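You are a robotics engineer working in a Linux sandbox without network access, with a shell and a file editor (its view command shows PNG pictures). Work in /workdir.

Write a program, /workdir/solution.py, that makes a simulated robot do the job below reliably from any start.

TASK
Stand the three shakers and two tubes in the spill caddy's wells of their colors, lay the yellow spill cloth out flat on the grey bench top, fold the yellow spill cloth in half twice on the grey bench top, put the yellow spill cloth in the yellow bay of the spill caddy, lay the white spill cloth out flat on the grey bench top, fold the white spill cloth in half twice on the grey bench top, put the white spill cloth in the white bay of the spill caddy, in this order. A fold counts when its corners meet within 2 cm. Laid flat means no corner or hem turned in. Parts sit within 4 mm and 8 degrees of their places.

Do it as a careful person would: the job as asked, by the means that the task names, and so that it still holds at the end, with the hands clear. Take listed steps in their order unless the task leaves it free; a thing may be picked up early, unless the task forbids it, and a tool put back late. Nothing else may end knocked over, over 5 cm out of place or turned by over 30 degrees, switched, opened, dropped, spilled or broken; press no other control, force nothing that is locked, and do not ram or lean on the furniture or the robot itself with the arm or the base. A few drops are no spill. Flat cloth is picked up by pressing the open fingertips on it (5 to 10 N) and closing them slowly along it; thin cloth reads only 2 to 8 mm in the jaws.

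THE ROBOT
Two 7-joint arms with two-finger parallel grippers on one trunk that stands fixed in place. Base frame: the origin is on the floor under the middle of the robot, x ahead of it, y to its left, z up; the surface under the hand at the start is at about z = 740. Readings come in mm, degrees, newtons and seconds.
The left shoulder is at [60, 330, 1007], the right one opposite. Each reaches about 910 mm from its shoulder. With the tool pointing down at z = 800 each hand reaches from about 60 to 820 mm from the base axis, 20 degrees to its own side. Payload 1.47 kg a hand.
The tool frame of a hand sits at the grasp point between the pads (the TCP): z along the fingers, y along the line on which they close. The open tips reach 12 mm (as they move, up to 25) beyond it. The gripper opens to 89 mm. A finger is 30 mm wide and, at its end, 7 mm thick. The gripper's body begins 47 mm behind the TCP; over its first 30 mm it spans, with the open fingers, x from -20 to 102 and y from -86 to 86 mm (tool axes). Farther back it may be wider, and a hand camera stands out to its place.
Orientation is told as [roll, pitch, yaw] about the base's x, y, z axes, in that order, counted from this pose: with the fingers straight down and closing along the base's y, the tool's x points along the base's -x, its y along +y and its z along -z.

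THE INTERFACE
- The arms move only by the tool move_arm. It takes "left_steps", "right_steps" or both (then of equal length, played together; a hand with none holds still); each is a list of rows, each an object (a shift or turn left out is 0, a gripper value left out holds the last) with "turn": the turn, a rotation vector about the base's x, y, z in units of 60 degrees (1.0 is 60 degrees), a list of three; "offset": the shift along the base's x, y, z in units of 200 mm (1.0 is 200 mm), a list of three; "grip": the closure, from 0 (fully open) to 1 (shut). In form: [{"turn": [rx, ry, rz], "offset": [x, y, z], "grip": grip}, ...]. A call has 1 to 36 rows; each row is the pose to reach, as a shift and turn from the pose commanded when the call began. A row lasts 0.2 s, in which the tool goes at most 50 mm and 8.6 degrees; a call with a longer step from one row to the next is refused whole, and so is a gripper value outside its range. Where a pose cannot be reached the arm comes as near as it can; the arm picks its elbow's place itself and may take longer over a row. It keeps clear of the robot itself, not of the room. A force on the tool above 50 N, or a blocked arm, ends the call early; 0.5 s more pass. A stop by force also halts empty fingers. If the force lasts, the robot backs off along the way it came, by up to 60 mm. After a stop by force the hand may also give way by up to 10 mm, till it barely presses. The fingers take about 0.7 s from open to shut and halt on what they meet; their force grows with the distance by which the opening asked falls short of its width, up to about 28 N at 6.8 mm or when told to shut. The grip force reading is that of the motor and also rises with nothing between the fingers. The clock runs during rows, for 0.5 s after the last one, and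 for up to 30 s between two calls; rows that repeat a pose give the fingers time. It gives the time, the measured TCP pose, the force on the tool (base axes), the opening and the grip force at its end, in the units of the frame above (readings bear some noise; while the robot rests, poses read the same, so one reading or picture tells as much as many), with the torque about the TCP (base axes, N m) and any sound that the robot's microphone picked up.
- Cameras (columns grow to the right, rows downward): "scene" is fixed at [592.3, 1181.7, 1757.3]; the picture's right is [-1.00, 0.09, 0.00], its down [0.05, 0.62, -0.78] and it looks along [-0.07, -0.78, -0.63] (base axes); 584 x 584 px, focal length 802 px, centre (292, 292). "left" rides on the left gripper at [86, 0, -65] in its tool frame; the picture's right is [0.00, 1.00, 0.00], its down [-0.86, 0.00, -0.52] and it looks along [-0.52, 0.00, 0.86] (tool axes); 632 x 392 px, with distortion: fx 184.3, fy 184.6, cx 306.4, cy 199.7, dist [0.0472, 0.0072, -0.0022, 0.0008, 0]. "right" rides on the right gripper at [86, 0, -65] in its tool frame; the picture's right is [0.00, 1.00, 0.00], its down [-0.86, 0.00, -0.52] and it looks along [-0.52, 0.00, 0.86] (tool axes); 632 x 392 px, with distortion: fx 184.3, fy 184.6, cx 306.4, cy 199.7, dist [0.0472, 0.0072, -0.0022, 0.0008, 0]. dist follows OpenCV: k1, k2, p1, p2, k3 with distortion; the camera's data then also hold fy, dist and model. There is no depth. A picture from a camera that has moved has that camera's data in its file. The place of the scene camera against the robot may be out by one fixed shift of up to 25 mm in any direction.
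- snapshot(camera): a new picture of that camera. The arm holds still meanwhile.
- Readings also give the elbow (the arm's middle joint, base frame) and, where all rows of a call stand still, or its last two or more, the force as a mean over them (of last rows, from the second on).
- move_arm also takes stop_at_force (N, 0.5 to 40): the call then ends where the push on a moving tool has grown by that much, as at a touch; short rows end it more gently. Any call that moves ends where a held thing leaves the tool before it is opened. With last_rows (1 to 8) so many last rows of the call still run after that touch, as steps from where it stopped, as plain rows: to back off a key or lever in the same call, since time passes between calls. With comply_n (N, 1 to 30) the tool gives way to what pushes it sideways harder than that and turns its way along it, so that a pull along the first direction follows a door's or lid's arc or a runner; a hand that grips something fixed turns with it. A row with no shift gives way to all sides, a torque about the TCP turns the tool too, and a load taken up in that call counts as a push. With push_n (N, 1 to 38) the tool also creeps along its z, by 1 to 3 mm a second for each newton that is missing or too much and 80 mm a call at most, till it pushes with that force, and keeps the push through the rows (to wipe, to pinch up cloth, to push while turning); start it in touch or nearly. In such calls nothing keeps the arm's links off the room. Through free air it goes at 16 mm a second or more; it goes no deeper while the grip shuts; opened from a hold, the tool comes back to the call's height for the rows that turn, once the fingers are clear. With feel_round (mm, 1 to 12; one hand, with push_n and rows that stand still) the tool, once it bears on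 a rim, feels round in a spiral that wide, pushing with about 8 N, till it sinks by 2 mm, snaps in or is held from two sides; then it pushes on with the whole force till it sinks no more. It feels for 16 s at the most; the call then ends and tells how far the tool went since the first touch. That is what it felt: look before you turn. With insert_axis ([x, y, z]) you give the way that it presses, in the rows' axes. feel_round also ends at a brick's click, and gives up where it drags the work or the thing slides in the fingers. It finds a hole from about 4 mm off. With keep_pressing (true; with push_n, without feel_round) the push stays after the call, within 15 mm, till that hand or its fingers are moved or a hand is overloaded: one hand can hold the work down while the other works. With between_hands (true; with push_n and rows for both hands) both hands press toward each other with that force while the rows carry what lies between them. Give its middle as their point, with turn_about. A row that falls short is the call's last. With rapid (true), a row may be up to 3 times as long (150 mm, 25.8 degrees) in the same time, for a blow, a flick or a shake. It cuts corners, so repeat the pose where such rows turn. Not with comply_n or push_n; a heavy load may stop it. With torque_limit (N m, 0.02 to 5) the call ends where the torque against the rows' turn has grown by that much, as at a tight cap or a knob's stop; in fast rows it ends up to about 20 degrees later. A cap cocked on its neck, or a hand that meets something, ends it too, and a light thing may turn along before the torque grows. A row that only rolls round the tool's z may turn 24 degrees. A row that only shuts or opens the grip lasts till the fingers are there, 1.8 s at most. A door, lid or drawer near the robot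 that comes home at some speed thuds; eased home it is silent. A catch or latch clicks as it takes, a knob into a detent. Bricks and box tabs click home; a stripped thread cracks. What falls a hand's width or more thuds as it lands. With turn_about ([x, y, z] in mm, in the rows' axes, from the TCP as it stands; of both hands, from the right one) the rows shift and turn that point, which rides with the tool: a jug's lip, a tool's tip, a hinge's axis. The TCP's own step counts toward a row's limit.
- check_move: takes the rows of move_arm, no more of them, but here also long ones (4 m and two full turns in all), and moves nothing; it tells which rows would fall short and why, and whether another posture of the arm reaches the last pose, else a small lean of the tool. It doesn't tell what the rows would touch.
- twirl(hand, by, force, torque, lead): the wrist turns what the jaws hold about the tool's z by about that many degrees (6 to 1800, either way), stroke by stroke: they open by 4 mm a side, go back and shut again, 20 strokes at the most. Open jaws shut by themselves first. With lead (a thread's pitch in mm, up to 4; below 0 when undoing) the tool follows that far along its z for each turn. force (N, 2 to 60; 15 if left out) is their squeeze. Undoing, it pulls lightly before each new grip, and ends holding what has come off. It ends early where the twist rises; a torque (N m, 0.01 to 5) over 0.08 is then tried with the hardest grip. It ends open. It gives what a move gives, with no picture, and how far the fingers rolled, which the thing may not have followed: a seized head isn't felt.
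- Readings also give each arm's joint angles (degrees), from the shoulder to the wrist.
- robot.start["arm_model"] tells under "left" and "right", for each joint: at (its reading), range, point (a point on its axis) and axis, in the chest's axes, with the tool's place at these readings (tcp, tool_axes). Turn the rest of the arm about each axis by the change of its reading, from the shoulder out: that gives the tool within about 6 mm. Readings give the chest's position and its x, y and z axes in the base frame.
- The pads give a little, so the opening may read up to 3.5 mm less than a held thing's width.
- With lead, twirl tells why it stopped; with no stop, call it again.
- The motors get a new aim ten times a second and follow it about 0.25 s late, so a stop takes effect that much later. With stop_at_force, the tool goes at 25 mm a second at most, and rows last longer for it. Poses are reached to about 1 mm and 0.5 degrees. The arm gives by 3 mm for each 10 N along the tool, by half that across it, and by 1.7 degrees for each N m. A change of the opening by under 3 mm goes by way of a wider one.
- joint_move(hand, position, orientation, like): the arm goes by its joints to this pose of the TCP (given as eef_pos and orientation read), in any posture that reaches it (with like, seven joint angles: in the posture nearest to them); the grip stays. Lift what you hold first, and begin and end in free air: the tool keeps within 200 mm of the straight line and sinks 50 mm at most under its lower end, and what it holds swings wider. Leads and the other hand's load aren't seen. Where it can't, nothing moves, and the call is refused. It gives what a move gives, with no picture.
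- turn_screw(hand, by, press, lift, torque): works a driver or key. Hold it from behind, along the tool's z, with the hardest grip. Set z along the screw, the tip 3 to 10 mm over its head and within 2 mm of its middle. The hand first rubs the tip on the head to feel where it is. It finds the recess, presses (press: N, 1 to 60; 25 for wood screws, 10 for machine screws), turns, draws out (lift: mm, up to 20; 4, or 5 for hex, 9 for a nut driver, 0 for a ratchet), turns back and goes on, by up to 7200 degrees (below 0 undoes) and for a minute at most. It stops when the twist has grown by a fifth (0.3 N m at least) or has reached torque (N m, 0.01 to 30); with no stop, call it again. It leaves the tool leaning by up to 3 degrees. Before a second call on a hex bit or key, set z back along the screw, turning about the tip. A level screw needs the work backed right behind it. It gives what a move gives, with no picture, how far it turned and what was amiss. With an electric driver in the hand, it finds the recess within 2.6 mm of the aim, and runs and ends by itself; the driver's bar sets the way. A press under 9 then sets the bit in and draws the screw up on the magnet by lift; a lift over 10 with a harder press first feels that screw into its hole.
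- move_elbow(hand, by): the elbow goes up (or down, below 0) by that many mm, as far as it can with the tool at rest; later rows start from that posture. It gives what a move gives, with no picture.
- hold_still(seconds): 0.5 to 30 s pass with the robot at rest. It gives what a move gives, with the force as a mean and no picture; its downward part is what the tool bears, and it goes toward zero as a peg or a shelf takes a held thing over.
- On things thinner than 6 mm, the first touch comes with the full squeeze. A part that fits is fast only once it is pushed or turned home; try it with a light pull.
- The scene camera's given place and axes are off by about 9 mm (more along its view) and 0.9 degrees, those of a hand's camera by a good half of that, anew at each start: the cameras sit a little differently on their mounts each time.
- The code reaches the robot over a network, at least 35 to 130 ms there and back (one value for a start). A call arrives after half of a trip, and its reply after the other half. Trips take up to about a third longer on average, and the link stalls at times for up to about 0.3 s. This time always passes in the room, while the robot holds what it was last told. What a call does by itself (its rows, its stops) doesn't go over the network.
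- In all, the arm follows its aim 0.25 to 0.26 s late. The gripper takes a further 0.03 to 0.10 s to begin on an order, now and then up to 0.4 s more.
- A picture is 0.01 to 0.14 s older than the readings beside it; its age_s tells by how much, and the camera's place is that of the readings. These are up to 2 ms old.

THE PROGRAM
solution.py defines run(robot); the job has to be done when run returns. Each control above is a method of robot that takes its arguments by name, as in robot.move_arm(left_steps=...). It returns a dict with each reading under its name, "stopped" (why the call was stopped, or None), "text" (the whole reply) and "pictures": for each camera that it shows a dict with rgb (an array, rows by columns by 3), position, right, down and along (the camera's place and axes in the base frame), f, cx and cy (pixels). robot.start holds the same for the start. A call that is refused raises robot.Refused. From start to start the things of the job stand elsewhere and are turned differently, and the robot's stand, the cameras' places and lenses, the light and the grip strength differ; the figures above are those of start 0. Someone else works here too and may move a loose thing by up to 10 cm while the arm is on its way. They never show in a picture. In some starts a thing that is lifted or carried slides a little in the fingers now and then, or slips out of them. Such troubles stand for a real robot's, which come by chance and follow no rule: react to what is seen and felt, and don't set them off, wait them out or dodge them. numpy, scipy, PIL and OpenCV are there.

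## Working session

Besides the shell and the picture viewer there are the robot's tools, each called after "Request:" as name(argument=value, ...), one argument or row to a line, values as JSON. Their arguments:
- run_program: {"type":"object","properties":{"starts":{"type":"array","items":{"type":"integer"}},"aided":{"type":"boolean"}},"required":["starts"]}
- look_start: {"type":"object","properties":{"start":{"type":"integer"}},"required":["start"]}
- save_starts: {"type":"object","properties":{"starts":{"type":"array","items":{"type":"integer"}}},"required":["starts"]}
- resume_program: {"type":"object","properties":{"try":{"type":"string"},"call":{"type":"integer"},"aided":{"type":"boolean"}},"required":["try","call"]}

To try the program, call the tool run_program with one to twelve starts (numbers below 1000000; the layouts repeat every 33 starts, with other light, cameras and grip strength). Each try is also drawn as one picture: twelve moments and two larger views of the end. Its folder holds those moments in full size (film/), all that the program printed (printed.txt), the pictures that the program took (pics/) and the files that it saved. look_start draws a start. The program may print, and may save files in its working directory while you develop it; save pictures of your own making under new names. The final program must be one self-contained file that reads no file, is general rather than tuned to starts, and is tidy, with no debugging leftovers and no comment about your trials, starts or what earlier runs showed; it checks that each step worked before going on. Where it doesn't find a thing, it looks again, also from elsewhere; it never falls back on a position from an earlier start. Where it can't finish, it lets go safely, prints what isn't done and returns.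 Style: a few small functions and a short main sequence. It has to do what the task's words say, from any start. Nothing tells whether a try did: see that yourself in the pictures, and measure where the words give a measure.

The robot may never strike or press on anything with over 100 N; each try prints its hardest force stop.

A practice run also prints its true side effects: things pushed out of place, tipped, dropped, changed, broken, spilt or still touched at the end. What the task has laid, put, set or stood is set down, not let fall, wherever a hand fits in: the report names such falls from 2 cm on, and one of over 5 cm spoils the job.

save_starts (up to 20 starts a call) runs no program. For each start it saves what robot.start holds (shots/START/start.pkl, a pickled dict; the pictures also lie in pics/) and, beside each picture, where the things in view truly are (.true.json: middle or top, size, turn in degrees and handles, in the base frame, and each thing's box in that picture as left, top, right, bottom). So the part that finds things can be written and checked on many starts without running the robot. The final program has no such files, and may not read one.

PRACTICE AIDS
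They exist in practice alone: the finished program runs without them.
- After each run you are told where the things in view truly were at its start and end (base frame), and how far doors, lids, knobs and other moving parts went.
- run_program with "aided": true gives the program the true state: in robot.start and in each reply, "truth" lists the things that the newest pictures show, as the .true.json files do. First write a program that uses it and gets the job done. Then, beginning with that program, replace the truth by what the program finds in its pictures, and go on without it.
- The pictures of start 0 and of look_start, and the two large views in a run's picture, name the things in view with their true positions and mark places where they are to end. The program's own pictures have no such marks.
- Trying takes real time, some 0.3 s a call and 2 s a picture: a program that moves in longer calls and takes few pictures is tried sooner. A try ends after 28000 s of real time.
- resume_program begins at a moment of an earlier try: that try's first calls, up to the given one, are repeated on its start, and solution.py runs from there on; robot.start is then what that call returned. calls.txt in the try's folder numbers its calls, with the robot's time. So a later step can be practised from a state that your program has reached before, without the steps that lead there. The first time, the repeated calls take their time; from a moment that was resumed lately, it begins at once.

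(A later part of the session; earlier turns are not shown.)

```bash
cd /workdir; cat dev/parts/10_core.py
```

```text
"""Stock the spill caddy: stand the bottles in their wells, then flatten, fold and stow both cloths.

A hand pose is [x, y, z, turn, lean_x, lean_y] in mm and degrees: `turn` is the compass direction of
the hand's camera side, and `lean` is the way and angle by which the fingers point off straight down.
"""
import collections
import contextlib
import itertools
import math

import cv2
import numpy as np
from scipy import ndimage, optimize
from scipy.spatial.transform import Rotation

LEFT, RIGHT = "left", "right"
HANDS = (LEFT, RIGHT)
SIDE = {LEFT: 1.0, RIGHT: -1.0}
BENCH = 740.0
TIP = 24.5                  # the nearly shut fingertips reach this far beyond the TCP
FULL_OPEN = 88.6
TRAVEL = 990.0              # TCP height at which a hand, or a bottle in it, clears everything
TIME_LIMIT = 4500.0         # seconds after which no step is tried again


class Trouble(Exception):
    """A step did not work out."""


# ---------------------------------------------------------------- geometry

def unit(v):
    return np.asarray(v, float) / max(np.linalg.norm(v), 1e-9)


def perp(v):
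    return np.array([-v[1], v[0]])


def heading(v):
    return math.degrees(math.atan2(v[1], v[0]))


def towards(degrees):
    return np.array([math.cos(math.radians(degrees)), math.sin(math.radians(degrees))])


def wrap(degrees):
    return (degrees + 180.0) % 360.0 - 180.0


def gap(a, b):
    return float(np.linalg.norm(np.asarray(a)[:2] - np.asarray(b)[:2]))


def pose(xy, z, turn, lean=(0.0, 0.0)):
    return np.array([xy[0], xy[1], z, turn, lean[0], lean[1]], float)


def raised(p, dz):
    return p + [0, 0, dz, 0, 0, 0]


def at_height(p, z):
    return raised(p, z - p[2])


def tool_axes(p):
    c, s = towards(p[3])
    lean = Rotation.from_rotvec([p[5], -p[4], 0.0], degrees=True).as_matrix()
    return lean @ np.array([[c, s, 0.0], [s, -c, 0.0], [0.0, 0.0, -1.0]])


def drawn_back(p, distance):
    return p - [*(distance * tool_axes(p)[:, 2]), 0, 0, 0]


def tips_at(xy, height, turn, lean=(0.0, 0.0)):
    """The hand pose that has the middle between its fingertips at that height over the bench."""
    return drawn_back(pose(xy, BENCH + 1 + height, turn, lean), TIP)


# ---------------------------------------------------------------- the arms

UPPER_ARM, FOREARM, WRIST_OFFSET, WRIST_TO_TCP = 297.7, 351.2, 76.0, 247.0
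FOREARM_KINK = math.radians(12.8)


def shoulder(hand):
    return np.array([60.0, 330.0 * SIDE[hand], 1007.0])


def bearing(hand, xy):
    return heading(np.asarray(xy)[:2] - shoulder(hand)[:2])


def wrist_turn(hand, xy, direction):
    """The value of `turn` for that direction which lies within the wrist's range at xy."""
    return bearing(hand, xy) + wrap(direction - bearing(hand, xy))


def slack(hand, p):
    """How far (roughly in mm) a pose is from the arm's limits with the elbow up; below 0 is out of reach."""
    axes = tool_axes(p)
    z, radial = axes[:, 2], np.zeros(3)
    for _ in range(3):
        span = p[:3] - WRIST_TO_TCP * z - WRIST_OFFSET * radial - shoulder(hand)
        length, along, level = np.linalg.norm(span), unit(span), unit([*perp(span), 0.0])
        cosine = (FOREARM ** 2 + length ** 2 - UPPER_ARM ** 2) / (2 * FOREARM * length)
        droop = math.acos(np.clip(cosine, -1, 1)) + FOREARM_KINK
        under = math.cos(droop) * np.cross(level, along) - math.sin(droop) * along
        twist = math.atan(z @ level / (z @ under + math.copysign(0.1, z @ under)))
        radial = unit(np.cross(z, math.cos(twist) * level - math.sin(twist) * under))
    roll = math.degrees(math.atan2(np.cross(axes[:, 0], radial) @ z, axes[:, 0] @ radial))
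    nominal = p[3] - bearing(hand, p)
    roll = nominal + wrap(roll - nominal)
    return min(UPPER_ARM + FOREARM - 3 - length, length - 165, 2 * (163 - abs(roll)), 3 * (68 - abs(math.degrees(twist))))


def way_slack(hand, poses):
    """The least slack along straight moves through the poses."""
    halves = [(a + b) / 2 for a, b in zip(poses, poses[1:])]
    return min(slack(hand, p) for p in [*poses, *halves])


def within_reach(hand, p):
    """The pose, brought in toward the shoulder if it is too far out."""
    while slack(hand, p) < 0 and gap(p, shoulder(hand)) > 550:
        p = p - [*(10 * towards(bearing(hand, p))), 0, 0, 0, 0]
    return p


def closure(opening):
    return float(np.clip(1 - opening / FULL_OPEN, 0, 1))


class Rig:
    """The robot, with its latest readings and the corrections found for its hand cameras."""

    def __init__(self, robot):
        self.robot = robot
        self.pose, self.aim = {}, {}
        self.mount = {hand: np.zeros(6) for hand in HANDS}
        self.balance = {hand: np.ones(3) for hand in HANDS}
        self.sweep_shifts = itertools.cycle([(0, 0), (-50, 60), (-20, -70)])
        self.note(robot.start, dict.fromkeys(HANDS))

    def note(self, reply, aims):
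        """Takes in a reply; `aims` gives the poses that were commanded, or None where the robot chose its own."""
        self.reply = reply
        for hand in HANDS:
            axes = Rotation.from_euler("xyz", reply[hand + "_orientation"], degrees=True).as_matrix() * [-1, 1, -1]
            lean = unit(axes[:2, 2]) * math.degrees(math.acos(np.clip(-axes[2, 2], -1, 1)))
            upright = tool_axes(pose((0, 0), 0, 0, lean)).T @ axes[:, 0]
            place = reply[hand + "_eef_pos"]
            rough = bearing(hand, place) + SIDE[hand] * reply[hand + "_joint angles"][6]
            self.pose[hand] = np.array([*place, rough + wrap(-heading(upright) - rough), *lean])
        for hand, aim in aims.items():
            kept = aim is not None and not reply.get("stopped") and np.linalg.norm(aim - self.pose[hand]) < 6
            self.aim[hand] = 0.8 * aim + 0.2 * self.pose[hand] if kept else self.pose[hand].copy()

    def has_time(self):
        return self.reply["t"] < TIME_LIMIT

    def opening(self, hand):
        return self.reply[hand + "_opening"]

    def force(self, hand):
        return np.array(self.reply[hand + "_contact_force"])

    def moment(self, hand):
        return np.array(self.reply[hand + "_moment"])

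    def play(self, paths, openings, **options):
        """One call of the robot: a row for each pose of the paths ({hand: poses}), with those openings."""
        steps = {}
        for hand, path in paths.items():
            start, back = self.aim[hand], tool_axes(self.aim[hand]).T
            steps[hand + "_steps"] = [
                {"offset": ((p - start)[:3] / 200).tolist(),
                 "turn": (Rotation.from_matrix(tool_axes(p) @ back).as_rotvec(degrees=True) / 60).tolist(),
                 **({} if opening is None else {"grip": closure(opening)})} for p, opening in zip(path, openings)]
        self.note(self.robot.move_arm(**steps, **options),
                  {hand: None if "push_n" in options else path[-1] for hand, path in paths.items()})

    def move(self, ways, step=42.0, opening=None, settle=0, **options):
        """Moves hands together along straight legs ({hand: pose or poses}); tells whether they arrived."""
        ways = {hand: np.vstack([self.aim[hand], way]) for hand, way in ways.items()}
        legs = np.stack([np.diff(way, axis=0) for way in ways.values()])
        counts = np.maximum(np.linalg.norm(legs[..., :3], axis=2) / step, np.linalg.norm(legs[..., 3:], axis=2) / 7.5)
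        marks = np.r_[0, np.cumsum(np.maximum(np.ceil(counts.max(axis=0)), 1))]
        ticks = np.arange(1, marks[-1] + 1 + settle)
        paths = {hand: np.stack([np.interp(ticks, marks, way[:, k]) for k in range(6)], 1) for hand, way in ways.items()}
        done = 0
        while done < len(ticks):
            swing = np.max([abs(path[done:, 3] - self.pose[hand][3]) for hand, path in paths.items()], axis=0)
            end = done + max(1, min(36, int(np.sum(np.maximum.accumulate(swing) < (75 if swing.max() > 95 else 96)))))
            self.play({hand: path[done:end] for hand, path in paths.items()}, itertools.repeat(opening), **options)
            if self.reply["stopped"] or any(np.linalg.norm(self.pose[hand] - path[end - 1]) > 22 for hand, path in paths.items()):
                return False
            for hand in ways:
                self.centre_elbow(hand)
            done = end
        return True

    def centre_elbow(self, hand):
        """Brings a raised arm's elbow back over the line from its shoulder to its wrist, away from the walls."""
        p, joints = self.pose[hand], self.reply[hand + "_joint angles"]
        direction = bearing(hand, p[:3] - WRIST_TO_TCP * tool_axes(p)[:, 2])
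        aside = (self.reply[hand + "_elbow"] - shoulder(hand))[:2] @ perp(towards(direction))
        with contextlib.suppress(self.robot.Refused):
            if p[2] > TRAVEL - 45 and gap(p, (400, 0)) < 400 and abs(joints[2]) > 65 and self.opening(hand) > 45:
                upright = [-SIDE[hand] * direction, 10, 0, joints[3], 0, joints[5], joints[6]]
                self.note(self.robot.joint_move(hand=hand, position=p[:3].tolist(), like=[float(angle) for angle in upright],
                                                orientation=self.reply[hand + "_orientation"]), {hand: self.aim[hand]})
            elif p[2] > BENCH + 130 and abs(aside) > 65:
                self.note(self.robot.move_elbow(hand=hand, by=150), {hand: self.aim[hand]})

    def fingers(self, hands, openings, stance=lambda opening: 0.0, **options):
        """Takes the jaws through those openings; `stance` tells how the hands' poses change with the opening."""
        ahead = [*openings[1:], openings[-1]]
        self.play({hand: [self.aim[hand] + stance(opening) - stance(self.opening(hand)) for opening in ahead] for hand in hands},
                  openings, **options)

    def look(self, hand):
        picture = self.robot.snapshot(camera=hand)["pictures"][hand]
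        return View(picture, self.mount[hand], self.balance[hand], self.pose[hand], self.opening(hand))
```

```bash
cd /workdir; cat > dev/stowstat.py <<'E'
import re,glob,sys,numpy as np
rows=[]
for run in sys.argv[1:]:
  for d in sorted(glob.glob(f'/workdir/runs/{run}_start*')):
    L=open(d+'/log.txt').read().split('\n'); last=None; mv=[]
    for i,l in enumerate(L):
        m=re.match(r'GAP (\w+) (\d+) (\d+) short (\S+) (\S+) gap (\S+)',l)
        if l.startswith('RIM 62'): mv=[]; q=None; snap=None; rim=float(l.split()[3])
        k=re.match(r'\s+#\d+ t=(\S+) rt=\d+ .*? R(\d+) \[(.*?)\] \[(.*?)\] F\[(.*?)\] w(\S+) g(\S+)',l)
        if k and 'move_elbow' not in l: mv.append((float(k[1]),*[np.array(eval(k[j])) for j in (3,4,5)],float(k[6])))
        if l.startswith('bay '): q=int(l.split()[5]); flip=int(l.split()[1]); snap=[x for x in L[i-3:i] if 'snap' in x][-1:]; 
        if m:
            g=np.array([float(m[4]),float(m[5])])
            if m[1] in('even','bay') and last is not None:
                held=[x for x in mv if x[4]<20]; e=held[[x[4]>20 for x in mv].index(True)-1]; a=held[0]
                rows.append((m[1],d[-3:],last,g,rim,e,a,q,flip if q else 0,snap))
            last=g
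for kind in('even','bay'):
  print(kind)
  for r in sorted([r for r in rows if r[0]==kind],key=lambda r:(r[3]-r[2])[0]):
    _,s,b,g,rim,e,a,q,flip,snap=r
    print(s,f'{b[0]:3.0f},{b[1]:3.0f} d {g[0]-b[0]:4.0f},{g[1]-b[1]:3.0f} rim {rim:4.1f} w{e[4]:4.1f} Fz {e[3][2]:4.1f} z {e[1][2]:.0f} tilt {np.hypot(*e[2][:2]):.0f} dyaw {(e[2][2]-a[2][2]+180)%360-180:5.0f} dt {e[0]-a[0]:.0f} dist {np.linalg.norm(e[1][:2]-a[1][:2]):.0f} q {q} f {flip}',snap[0].split()[-1][5:] if snap else '')
E
python3 dev/stowstat.py 024
```

```text
even
265  24,  6 d   -8, -8 rim 11.3 w 9.9 Fz  4.0 z 780 tilt 15 dyaw    -0 dt 6 dist 49 q None f 0 
273  18,  7 d   -7, -7 rim 10.8 w 9.6 Fz  3.4 z 778 tilt 25 dyaw     0 dt 6 dist 49 q None f 0 
244  22,  4 d   -5, -4 rim 12.4 w10.7 Fz  3.8 z 780 tilt 15 dyaw    -1 dt 6 dist 49 q None f 0 
285  24, -1 d   -4, -1 rim 11.0 w 9.7 Fz  3.8 z 780 tilt 16 dyaw    -1 dt 6 dist 58 q None f 0 
285  22,  2 d   -4,  0 rim 10.9 w10.1 Fz  2.8 z 780 tilt 15 dyaw    -0 dt 6 dist 50 q None f 0 
287  26, -1 d   -4, -2 rim 11.0 w 9.1 Fz  4.2 z 779 tilt 15 dyaw    -1 dt 6 dist 51 q None f 0 
284  22,  2 d   -4, -3 rim 11.1 w10.0 Fz  2.7 z 780 tilt 15 dyaw    -0 dt 6 dist 52 q None f 0 
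276  17,  5 d   -3, -4 rim 10.9 w 9.9 Fz  2.5 z 781 tilt 16 dyaw    -0 dt 6 dist 50 q None f 0 
287   6, 18 d   -3, -4 rim 12.3 w11.1 Fz  1.9 z 782 tilt 15 dyaw    -0 dt 6 dist 50 q None f 0 
273  16,  4 d   -2, -5 rim 10.1 w 8.8 Fz  2.1 z 780 tilt 15 dyaw    -0 dt 6 dist 50 q None f 0 
244  17, -1 d   -2,  0 rim 13.5 w12.0 Fz  2.1 z 780 tilt 15 dyaw    -0 dt 6 dist 53 q None f 0 
265  18, -1 d   -2, -1 rim 12.8 w11.8 Fz  2.3 z 780 tilt 15 dyaw    -0 dt 6 dist 52 q None f 0 
287   8, 16 d   -2,  2 rim 11.9 w10.1 Fz  4.2 z 779 tilt 15 dyaw    -1 dt 6 dist 45 q None f 0 
276  21,  4 d   -2, -3 rim 11.4 w10.3 Fz  2.9 z 780 tilt 15 dyaw    -0 dt 6 dist 46 q None f 0 
292  14,  5 d   -1, -2 rim 11.4 w 9.2 Fz  2.6 z 779 tilt 25 dyaw     0 dt 6 dist 47 q None f 0 
265  19,  2 d   -1, -3 rim 11.1 w10.1 Fz  3.2 z 780 tilt 15 dyaw    -0 dt 6 dist 50 q None f 0 
276  22,  4 d   -1,  1 rim 10.8 w10.0 Fz  3.5 z 780 tilt 15 dyaw    -0 dt 6 dist 47 q None f 0 
284  18, -1 d    2, -1 rim 13.9 w11.9 Fz  1.5 z 781 tilt 15 dyaw    -0 dt 6 dist 52 q None f 0 
287  22, -2 d    2,  0 rim 11.8 w10.9 Fz  4.0 z 779 tilt 16 dyaw    -0 dt 6 dist 57 q None f 0 
285  20, -2 d    2,  0 rim 11.0 w 9.6 Fz  3.0 z 780 tilt 16 dyaw    -1 dt 6 dist 58 q None f 0 
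285  17,  2 d    3, -2 rim 10.6 w 9.9 Fz  2.2 z 780 tilt 15 dyaw    -0 dt 6 dist 51 q None f 0 
bay
292  13,  2 d  -15,  6 rim 10.5 w 9.5 Fz  2.3 z 785 tilt 15 dyaw    11 dt 10 dist 382 q 135 f 90 447_right.png
273  11,  0 d  -13, 13 rim 14.0 w10.9 Fz  4.4 z 785 tilt 15 dyaw   162 dt 12 dist 234 q 45 f 90 883_right.png
283   8,  6 d   -6, -4 rim 11.5 w 9.9 Fz  4.7 z 785 tilt 15 dyaw   -21 dt 11 dist 402 q -45 f -90 283_right.png
285  14,  1 d   -2,  0 rim 10.5 w 9.5 Fz  3.3 z 784 tilt 16 dyaw     9 dt 11 dist 433 q -45 f -90 505_right.png
290   6,  2 d   -1, -3 rim 11.6 w 9.5 Fz  4.0 z 785 tilt 15 dyaw    73 dt 10 dist 473 q 135 f -90 727_right.png
273   2,  5 d    1,  1 rim  9.6 w 8.2 Fz  3.0 z 784 tilt 15 dyaw   -19 dt 11 dist 480 q 135 f -90 737_right.png
292  11,  4 d    2, -4 rim  9.8 w 8.3 Fz  2.6 z 785 tilt 11 dyaw  -169 dt 13 dist 536 q -135 f -90 232_right.png
265  17, -2 d    3,  1 rim 12.1 w10.7 Fz  4.1 z 785 tilt 15 dyaw  -111 dt 12 dist 635 q -45 f -90 870_right.png
281  10,  6 d    3, -4 rim 12.1 w11.5 Fz  2.4 z 785 tilt 15 dyaw     2 dt 11 dist 373 q -45 f -90 427_right.png
281  10,  0 d    3,  1 rim 10.5 w 8.8 Fz  3.8 z 784 tilt 15 dyaw   -87 dt 12 dist 565 q -135 f -90 701_right.png
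287   4, 14 d    4,  2 rim 12.7 w 9.6 Fz  4.8 z 786 tilt 11 dyaw   178 dt 14 dist 634 q -135 f -90 493_right.png
276  12,  8 d    4, -8 rim  9.1 w 8.1 Fz  2.8 z 784 tilt 15 dyaw  -148 dt 13 dist 765 q -135 f -90 988_right.png
273  14, -2 d    4,  2 rim 11.3 w10.4 Fz  3.1 z 783 tilt 15 dyaw   -20 dt 11 dist 479 q 135 f -90 268_right.png
265   7,  2 d    5, -4 rim  9.0 w 7.7 Fz  2.2 z 784 tilt 15 dyaw  -110 dt 14 dist 632 q -45 f -90 986_right.png
244   3,  4 d    5, -3 rim 11.6 w 8.7 Fz  4.4 z 784 tilt 15 dyaw  -155 dt 12 dist 507 q -135 f -90 233_right.png
284  10,  6 d    5, -7 rim 12.5 w11.0 Fz  4.2 z 786 tilt 16 dyaw   -75 dt 13 dist 642 q -45 f -90 230_right.png
265  14,  3 d    6, -4 rim 11.1 w10.7 Fz  4.6 z 786 tilt 15 dyaw  -111 dt 13 dist 642 q -45 f -90 277_right.png
290   9,  3 d    6,  5 rim 11.5 w10.6 Fz  2.4 z 785 tilt 15 dyaw   161 dt 14 dist 580 q -135 f -90 628_right.png
244  14, -1 d    7,  0 rim 14.8 w15.3 Fz  4.1 z 784 tilt 15 dyaw  -167 dt 16 dist 575 q -135 f -90 531_right.png
268   8,  8 d    8, -5 rim  9.9 w 8.0 Fz  3.6 z 784 tilt 15 dyaw  -119 dt 11 dist 435 q 135 f -90 313_right.png
268   6,  3 d    8, -2 rim 10.7 w 9.7 Fz  4.1 z 784 tilt 22 dyaw   -31 dt 12 dist 511 q -135 f -90 416_right.png
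276   8,  6 d    8, -6 rim 11.2 w 9.4 Fz  5.2 z 786 tilt 15 dyaw  -144 dt 12 dist 637 q -135 f -90 988_right.png
283   8,  8 d    8, -8 rim 11.7 w 9.2 Fz  4.4 z 784 tilt 15 dyaw  -108 dt 12 dist 584 q -135 f -90 589_right.png
276  11,  5 d   10, -5 rim 11.9 w10.0 Fz  5.9 z 785 tilt 15 dyaw  -145 dt 12 dist 641 q -135 f -90 528_right.png
265  12,  0 d   11, -2 rim 11.6 w10.5 Fz  4.1 z 785 tilt 15 dyaw  -111 dt 12 dist 628 q -45 f -90 986_right.png
276  10,  5 d   11, -5 rim 10.5 w 8.9 Fz  2.5 z 784 tilt 15 dyaw  -146 dt 12 dist 637 q -135 f -90 395_right.png
273  10,  5 d   11,  2 rim 10.4 w 9.4 Fz  2.2 z 784 tilt 15 dyaw   -19 dt 12 dist 484 q 135 f -90 527_right.png
244  14,  3 d   11, -4 rim 11.6 w10.3 Fz  4.6 z 784 tilt 15 dyaw  -156 dt 12 dist 580 q -135 f -90 354_right.png
287  14,  2 d   11, -2 rim 12.0 w10.1 Fz  6.7 z 787 tilt 11 dyaw  -179 dt 13 dist 643 q -135 f -90 780_right.png
285  16,  2 d   12, -3 rim 12.0 w11.4 Fz  5.1 z 784 tilt 16 dyaw   -82 dt 12 dist 613 q -135 f -90 997_right.png
265  11,  6 d   13,  2 rim 11.4 w 8.4 Fz  3.7 z 785 tilt 15 dyaw  -110 dt 12 dist 628 q -45 f -90 986_right.png
265  16, -1 d   13, -1 rim 11.3 w10.4 Fz  4.4 z 785 tilt 15 dyaw  -116 dt 14 dist 633 q -45 f -90 404_right.png
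287  10,  2 d   14, -2 rim 11.0 w 8.5 Fz  3.7 z 787 tilt 11 dyaw   175 dt 13 dist 646 q -135 f -90 999_right.png
283   9,  5 d   14, -6 rim  9.9 w 8.7 Fz  5.0 z 785 tilt 15 dyaw  -108 dt 12 dist 589 q -135 f -90 420_right.png
244  10,  1 d   15, -2 rim 12.8 w10.6 Fz  6.3 z 785 tilt 15 dyaw  -157 dt 13 dist 575 q -135 f -90 657_right.png
284  14,  2 d   17, -4 rim 11.0 w 9.0 Fz  5.4 z 784 tilt 15 dyaw  -154 dt 13 dist 805 q -135 f -90 984_right.png
276  14,  4 d   17, -5 rim 11.2 w 9.9 Fz  4.2 z 785 tilt 15 dyaw  -148 dt 12 dist 630 q -135 f -90 263_right.png
284  11,  3 d   19, -3 rim 10.8 w 9.0 Fz  5.3 z 785 tilt 15 dyaw  -161 dt 13 dist 805 q -135 f -90 381_right.png
284  -2,  6 d   21, 36 rim 10.3 w 9.1 Fz  4.1 z 784 tilt 15 dyaw  -160 dt 13 dist 799 q -135 f -90 562_right.png
276  14,  0 d   24, -1 rim 12.2 w11.3 Fz  3.9 z 784 tilt 15 dyaw  -147 dt 12 dist 630 q -135 f -90 846_right.png
287   8,  2 d   24, 16 rim 11.0 w 9.0 Fz  7.7 z 787 tilt 11 dyaw  -176 dt 13 dist 645 q -135 f -90 672_right.png
```

```bash
cd /workdir; python3 - <<'E'
import cv2,numpy as np
L=[(283,283),(285,505),(290,727),(273,737),(281,701),(292,232),(284,381),(276,263),(276,846),(244,657),(287,672),(283,420)]
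ims=[]
for s,n in L:
    im=cv2.imread(f'runs/024_start{s}/pics/{n}_right.png')[110:392,196:416]; im=cv2.resize(im,None,fx=1.0,fy=1.0)
    im=cv2.resize(im,None,fx=1.3,fy=1.3); cv2.putText(im,f'{s}:{n}',(2,12),0,.5,(0,0,255),1); ims.append(im)
cv2.imwrite('dev/view/a.png',np.vstack([np.hstack(ims[:6]),np.hstack(ims[6:])]))
E
```

```text
(no output)
```

View /workdir/dev/view/a.png

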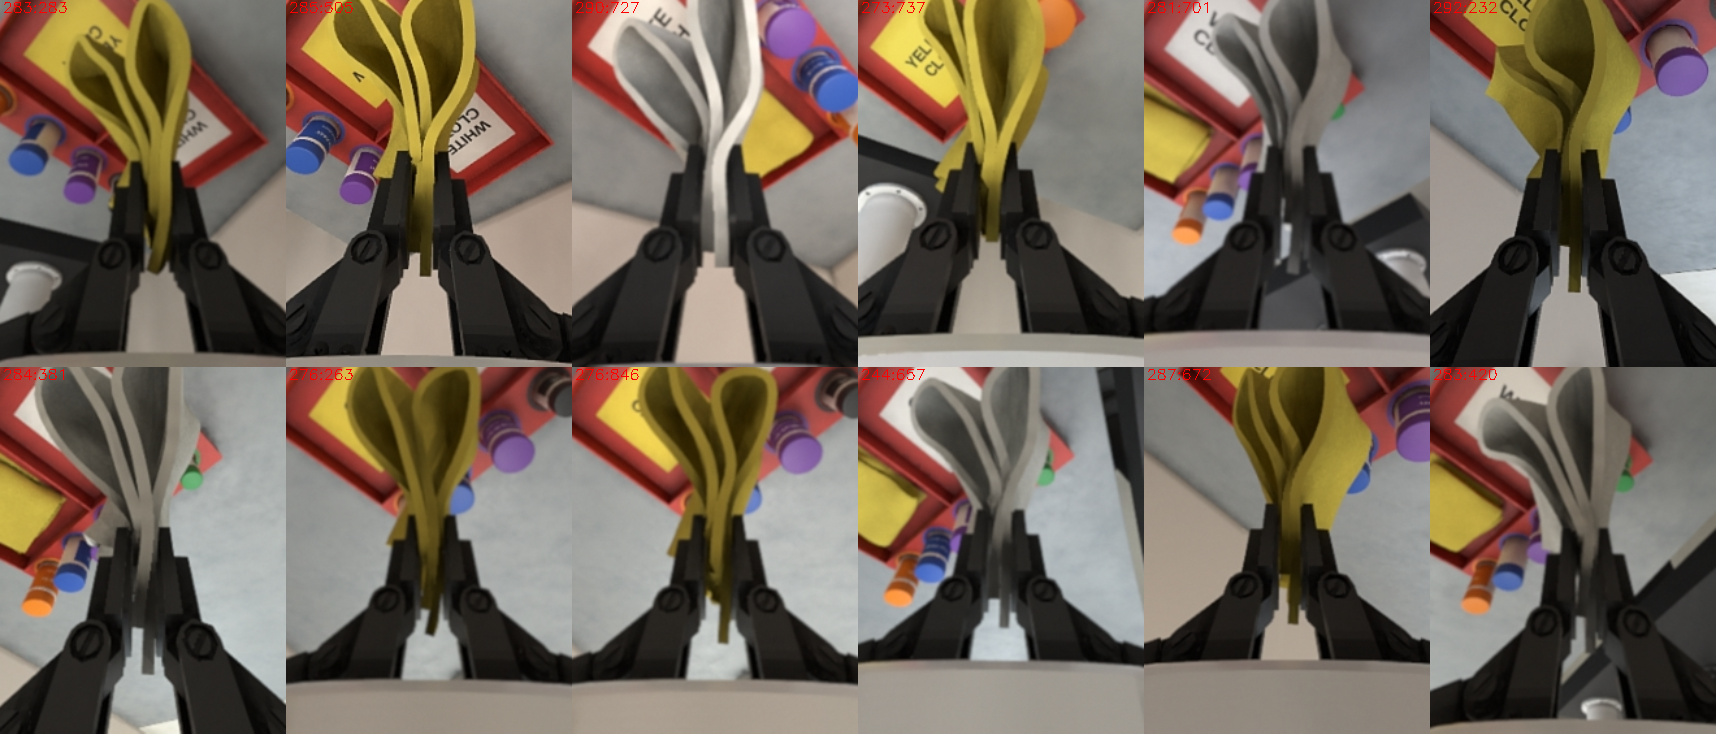

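```bash
cd /workdir; cat dev/parts/90_main.py; grep -n "WELLS\|BAYS\|^RIM\|^FLOOR\|BOTTLES\|LABEL_HALF" dev/parts/[345]*.py | head -20
```

```text
# ---------------------------------------------------------------- the job

def check_bottles(rig, room):
    """Looks at all wells once more, and stocks again any that has lost its bottle."""
    for colour in BOTTLES:
        if not is_seated(room, look_at(rig, RIGHT, room.well(colour), 1030), colour):
            room.seated.discard(colour)
            room.bottles[colour] = None
    stock_bottles(rig, room)


def clear_hands(rig, room):
    """Sets down whatever a hand still holds, and takes both hands away."""
    for hand in HANDS:
        if 1.2 < rig.opening(hand) < 45 and rig.reply[hand + "_grip_force"] > 3:
            if room.caddy is not None and beyond_caddy(room.caddy, rig.aim[hand][:2]) < 80:
                choose_zone(room, "white")
                travel(rig, hand, [at_height(rig.aim[hand], CARRY), pose(room.zone, CARRY, *rig.aim[hand][3:4], rig.aim[hand][4:])])
            rig.move({hand: at_height(rig.aim[hand], BENCH + 30)}, step=12, stop_at_force=4)
            let_go(rig, hand, FULL_OPEN)
    rise(rig)
    rig.move(PARKED, opening=FULL_OPEN)


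def run(robot):
    rig, room = Rig(robot), Room()
    to_do = ["the shakers and tubes", *(f"the {colour} cloth" for colour in BAYS)]
    try:
        first_survey(rig, room)
        print('bench', room.low, room.high, 'caddy', room.caddy, 'mount', rig.mount[RIGHT])  #DEV
        stock_bottles(rig, room)
        to_do.pop(0)
        for colour in BAYS:
            put_away(rig, room, colour)
            to_do.pop(0)
        to_do.append("the last check of the shakers and tubes")
        check_bottles(rig, room)
        print("ALL DONE")  #DEV
    except Exception as trouble:
        import traceback; print(traceback.format_exc())  #DEV
        print(f"Stopped, because {trouble}. Not done: {', '.join(to_do)}.")
    finally:
        clear_hands(rig, room)
dev/parts/30_find.py:3:RIM, FLOOR = BENCH + 32.0, BENCH + 4.0
dev/parts/30_find.py:5:LABEL_HALF = 60.0
dev/parts/30_find.py:6:BAYS = {"yellow": (-30.0, -90.0), "white": (-30.0, 90.0)}
dev/parts/30_find.py:7:BOTTLES = {                 # radius, height, place of its well in the caddy
dev/parts/30_find.py:75:        for bay in BAYS.values():
dev/parts/30_find.py:76:            pattern[abs(in_caddy_axes(caddy, offsets) - bay).max(-1) < LABEL_HALF] = -1
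dev/parts/30_find.py:97:    marks = [((*well, RIM), ring(radius + RING_WIDTH), 0.07) for radius, _, well in BOTTLES.values()]
dev/parts/30_find.py:98:    marks += [((*(bay + LABEL_HALF * signs), FLOOR), corner(signs), 0.25)
dev/parts/30_find.py:99:              for bay in BAYS.values() for signs in np.array(list(itertools.product((-1, 1), repeat=2)))]
dev/parts/30_find.py:135:    radius, points = BOTTLES[colour][0], grid.at(top)
dev/parts/30_find.py:159:    radius, height, _ = BOTTLES[colour]
dev/parts/30_find.py:182:    radius, away = BOTTLES[colour][0], rough - view.place[:2]
dev/parts/40_room.py:47:        return on_caddy(self.caddy, BOTTLES[colour][2], RIM)[:2]
dev/parts/40_room.py:55:        in_bay = np.any([(abs(cells - bay) < 86).all(-1) for bay in BAYS.values()], axis=0)
dev/parts/40_room.py:57:        for colour, (radius, height, _) in BOTTLES.items():
dev/parts/40_room.py:124:    for colour in BAYS:
dev/parts/40_room.py:128:    for colour in BOTTLES.keys() - room.seated:
dev/parts/40_room.py:132:        place, fit = spot_cap(views, colour, BENCH + BOTTLES[colour][1], BENCH_GRID, allowed)
dev/parts/50_bottles.py:10:    return 2 * BOTTLES[colour][0] + 26
dev/parts/50_bottles.py:18:        p = pose(xy, foot + BOTTLES[colour][1] - GRIP_DEPTH, turn, lean * towards(turn))
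```

```bash
cd /workdir; sed -n 1,14p dev/parts/30_find.py; sed -n 30,112p dev/parts/40_room.py; cat dev/t25.py dev/t23.py; sed -n 1,30p dev/t12.py
```

```text
# ---------------------------------------------------------------- finding the bench, the caddy and the bottles

RIM, FLOOR = BENCH + 32.0, BENCH + 4.0
CADDY_HALF = np.array([124.0, 182.0])
LABEL_HALF = 60.0
BAYS = {"yellow": (-30.0, -90.0), "white": (-30.0, 90.0)}
BOTTLES = {                 # radius, height, place of its well in the caddy
    "green": (12.0, 80.0, (92.0, 146.0)),
    "black": (16.0, 80.0, (92.0, 82.0)),
    "purple": (21.0, 95.0, (92.0, 12.0)),
    "blue": (21.0, 95.0, (92.0, -65.5)),
    "orange": (21.0, 95.0, (92.0, -143.5)),
}
RING_WIDTH = 8.0            # a well's coloured ring ends this far outside its bottle
def hand_points(p, opening):
    """Points all over a hand in that pose."""
    return p[:3] + np.vstack([box_corners(*np.linspace(*box, 5).T) for box in hand_boxes(opening)]) @ tool_axes(p).T


class Room:
    """Where the bench, the caddy and the bottles were last seen."""

    def __init__(self):
        self.low = self.high = self.caddy = self.bare = self.zone = self.strip = self.free_end = None
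        self.cloths = {}
        self.chance = np.random.default_rng(0)
        self.bottles = {}           # colour: [x, y] if standing, [x, y, direction] if fallen, None if not known
        self.seated = set()
        self.misses = []            # (colour, place) of sightings that a close look did not bear out

    def well(self, colour):
        return on_caddy(self.caddy, BOTTLES[colour][2], RIM)[:2]

    def inside(self, xy):
        """Distance of points from the edge of the bench, below zero outside."""
        return np.minimum(xy - self.low, self.high - xy).min(axis=-1)

    def obstacles(self, without):
        cells = Grid((-120, -178), (120, 178), 178 / 15).xy.reshape(-1, 2)
        in_bay = np.any([(abs(cells - bay) < 86).all(-1) for bay in BAYS.values()], axis=0)
        points = [on_caddy(self.caddy, cell, RIM) for cell in cells[~in_bay]]
        for colour, (radius, height, _) in BOTTLES.items():
            xy = self.well(colour) if colour in self.seated else self.bottles.get(colour)
            if xy is not None and colour != without:
                points += [[*(xy[:2] + radius * towards(a)), z] for a in range(0, 360, 30) for z in np.linspace(BENCH, FLOOR + height, 7)]
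        return np.array(points)

    def clearance(self, p, opening, obstacles):
        """The least distance of the hand from the obstacles and from the walls behind and right of the bench."""
        points = hand_points(p, opening)
        return min(hand_distance(p, opening, obstacles), self.high[0] - points[:, 0].max() - 10, points[:, 1].min() - self.low[1] - 10)


def rise(rig):
    """Brings low hands straight up, and inward as far as their reach asks."""
    for hand in HANDS:
        if rig.pose[hand][2] < TRAVEL - 50:
            up = within_reach(hand, at_height(rig.pose[hand], TRAVEL - 40))
            rig.move({hand: [at_height(rig.pose[hand], max(rig.pose[hand][2], 890)), up]})


def travel(rig, hand, goal, **options):
    """Takes one hand to a pose in free air, with the other one out of its way."""
    idle = rig.aim[other(hand)]
    if gap(idle, PARKED[other(hand)]) > 20:
        rig.move({other(hand): [at_height(idle, max(idle[2], 890)), PARKED[other(hand)]]})
    return rig.move({hand: goal}, settle=2, **options)


def look_at(rig, hand, xy, height, turn=0.0, opening=FULL_OPEN):
    """A picture from as nearly above xy as the hand reaches; `turn` counts from the arm's own direction."""
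    direction = bearing(hand, xy)
    choices = (camera_over(xy - back * towards(direction), height, direction + turn * share, lean)
               for back in range(0, 400, 25) for share in (1, 0.6) for lean in (14, 24, 34, 44))
    travel(rig, hand, next((p for p in choices if slack(hand, p) > 8), PARKED[hand]), opening=opening)
    return rig.look(hand)


def sweep(rig):
    """Pictures of the whole bench from both hands, each time from somewhat different places."""
    rise(rig)
    views, shift = [], next(rig.sweep_shifts)
    for stop in SURVEY:
        rig.move({hand: p + [*shift, 0, 0, 0, 0] for hand, p in stop.items()}, opening=FULL_OPEN, settle=2)
        views += [rig.look(hand) for hand in HANDS]
    return views


def first_survey(rig, room):
    """Finds the bench and the caddy, and corrects the right camera's mount on the caddy's marks."""
    views = sweep(rig)
    for view in views[-2:]:
        balance_colours(view)
    room.low, room.high = find_bench(views)
    for _ in range(3):
        rough = spot_caddy(views)
        if rough is not None:
from off import *
from t12 import room_of
from mock import rect
import time,sol,sys
np.set_printoptions(precision=0,suppress=True)
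P['bias']=float(sys.argv[1])
def one(s):
    r=room_of(s); o=[]
    sol.corner_gap=lambda *a:5
    for c in BAYS:
        choose_zone(r,c); plan_folds(r); t=time.time()
        pk=measure_pack(None,r,rect(r.strip-[12,0]-88*r.free_end,129,135,2)); ob=r.obstacles(None)
        H={f:hardship(r,lifting_way(pk,f),ob) for f in (90,-90)}; B={f:bay_way(r,c,pk.depth,f) for f in (90,-90)}
        f=min(H,key=lambda f:H[f]+B[f][0]); w=B[f][2]
        top=lifting_way(pk,f)[-1]; over=[top + [*(50 * unit(shoulder(RIGHT)[:2] - top[:2])), TRAVEL - top[2], 0, 0, 0],at_height(w[0],TRAVEL)]
        o.append(f"{c[0]} {'RL'[int(r.free_end[1]>0)]} lift {H[f]:.1f} f{f} bay {B[f][0]:.1f} q{wrap(heading(B[f][1])-r.caddy[2]):.0f} lean {w[0][4:]} sl {way_slack(RIGHT,list(np.linspace(*over,6))):.0f}")
    return f"{s} {r.caddy} "+' | '.join(o)
from multiprocessing import Pool
with Pool(8) as p: print('\n'.join(p.map(one,range(33))))
import os; os.makedirs('/tmp/dry',exist_ok=True); os.chdir('/tmp/dry')
import sys; sys.path.insert(0,'/workdir/dev')
from off import *
from t12 import room_of
import sol, io, contextlib, traceback, types
sys.modules['devx']=types.SimpleNamespace(save=lambda *a:None,u8=lambda a:np.clip(a,0,255).astype('u1')[...,::-1].copy(),text=lambda *a:None)
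import devx2
from mock import Fake, rect
np.set_printoptions(precision=0,suppress=True)
for s in map(int,sys.argv[1:]):
  for c in BAYS:
    f=Fake(); rig=Rig(f); r=room_of(s); r.bare=np.ones(BENCH_GRID.xy.shape[:2],bool); st={'k':0}
    def see(rig,room,colour):
        k=st['k']; st['k']+=1
        look_at(rig,RIGHT,room.zone,1120)
        return [lambda:rect(room.zone+[50,200],130,150,20),lambda:rect(room.zone+[30,0],120,110,30),lambda:rect(room.zone+[30,0],245,150,80),lambda:rect(room.zone+[30,0],249,249,4),lambda:rect(room.strip-[10,0],128,258,2),lambda:rect(room.strip-[10,0]-90*room.free_end,129,135,2)][min(k,5)]()
    sol.see_cloth=see; cg=corner_gap
    def gapf(*a):
        g=cg(*a); return 5
    G=iter([5,5,20,5,5,5,5,5]); sol.survey=lambda *a:None; sol.corner_gap=lambda *a:(cg(*a),next(G))[1]; sol.caddy_in_place=lambda *a:True
    lb=lies_in_bay
    def inbay(*a):
        lb(*a); return True
    sol.lies_in_bay=inbay
    buf=io.StringIO()
    try:
        with contextlib.redirect_stdout(buf):
            put_away(rig,r,c)
            if c=='white':
                for h in HANDS: strip_off(rig,r,h)
                try: fetch_back(rig,r,c,True)
                except Trouble as t: print('T',t)
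                clear_hands(rig,r)
    except Exception: print(traceback.format_exc())
    print(s,c,f.n,st['k'],[l[:60] for l in buf.getvalue().split('\n') if l.startswith(('bay','T '))],len(f.low),sorted(f.low,key=lambda x:x[2])[:1])
from off import *
np.set_printoptions(precision=0,suppress=True)
def room_of(s):
    T=truth(s); r=Room(); b=T['grey bench top']; r.low=np.array(b['top'][:2])-[395,596]; r.high=np.array(b['top'][:2])+[395,596]
    y,w=(np.array(T[c+' bay of the spill caddy']['top'][:2],float) for c in BAYS); u=-perp(unit(w-y)); r.caddy=np.array([*((y+w)/2+30*u),heading(u)]); r.seated=set(BOTTLES); return r
if __name__=='__main__':
  for s in range(33):
    r=room_of(s); out=[]
    for c in BAYS:
        choose_zone(r,c); turns={LEFT:90,RIGHT:-90}
        sl=[min(way_slack(h,hem_way(r,turns,205,d)[h]) for h in HANDS) for d in (HOME,OUT)]
        xy=on_caddy(r.caddy,BAYS[c],0)[:2]; ob=r.obstacles(None); res=[]
        for k in range(4):
            for lean in (0,10,20,30,40):
                t=wrist_turn(RIGHT,xy,r.caddy[2]+90*k); p=pose(xy,782,t,lean*towards(bearing(RIGHT,xy)))
                if way_slack(RIGHT,[p,at_height(p,930)])>0: break
            res.append(f'{lean}/{r.clearance(p,60,ob):.0f}')
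        out.append(f'z{r.zone[1]:4.0f} lay {sl[0]:.0f} {sl[1]:.0f} bay {xy} '+' '.join(res))
    print(s,' | '.join(out))
```

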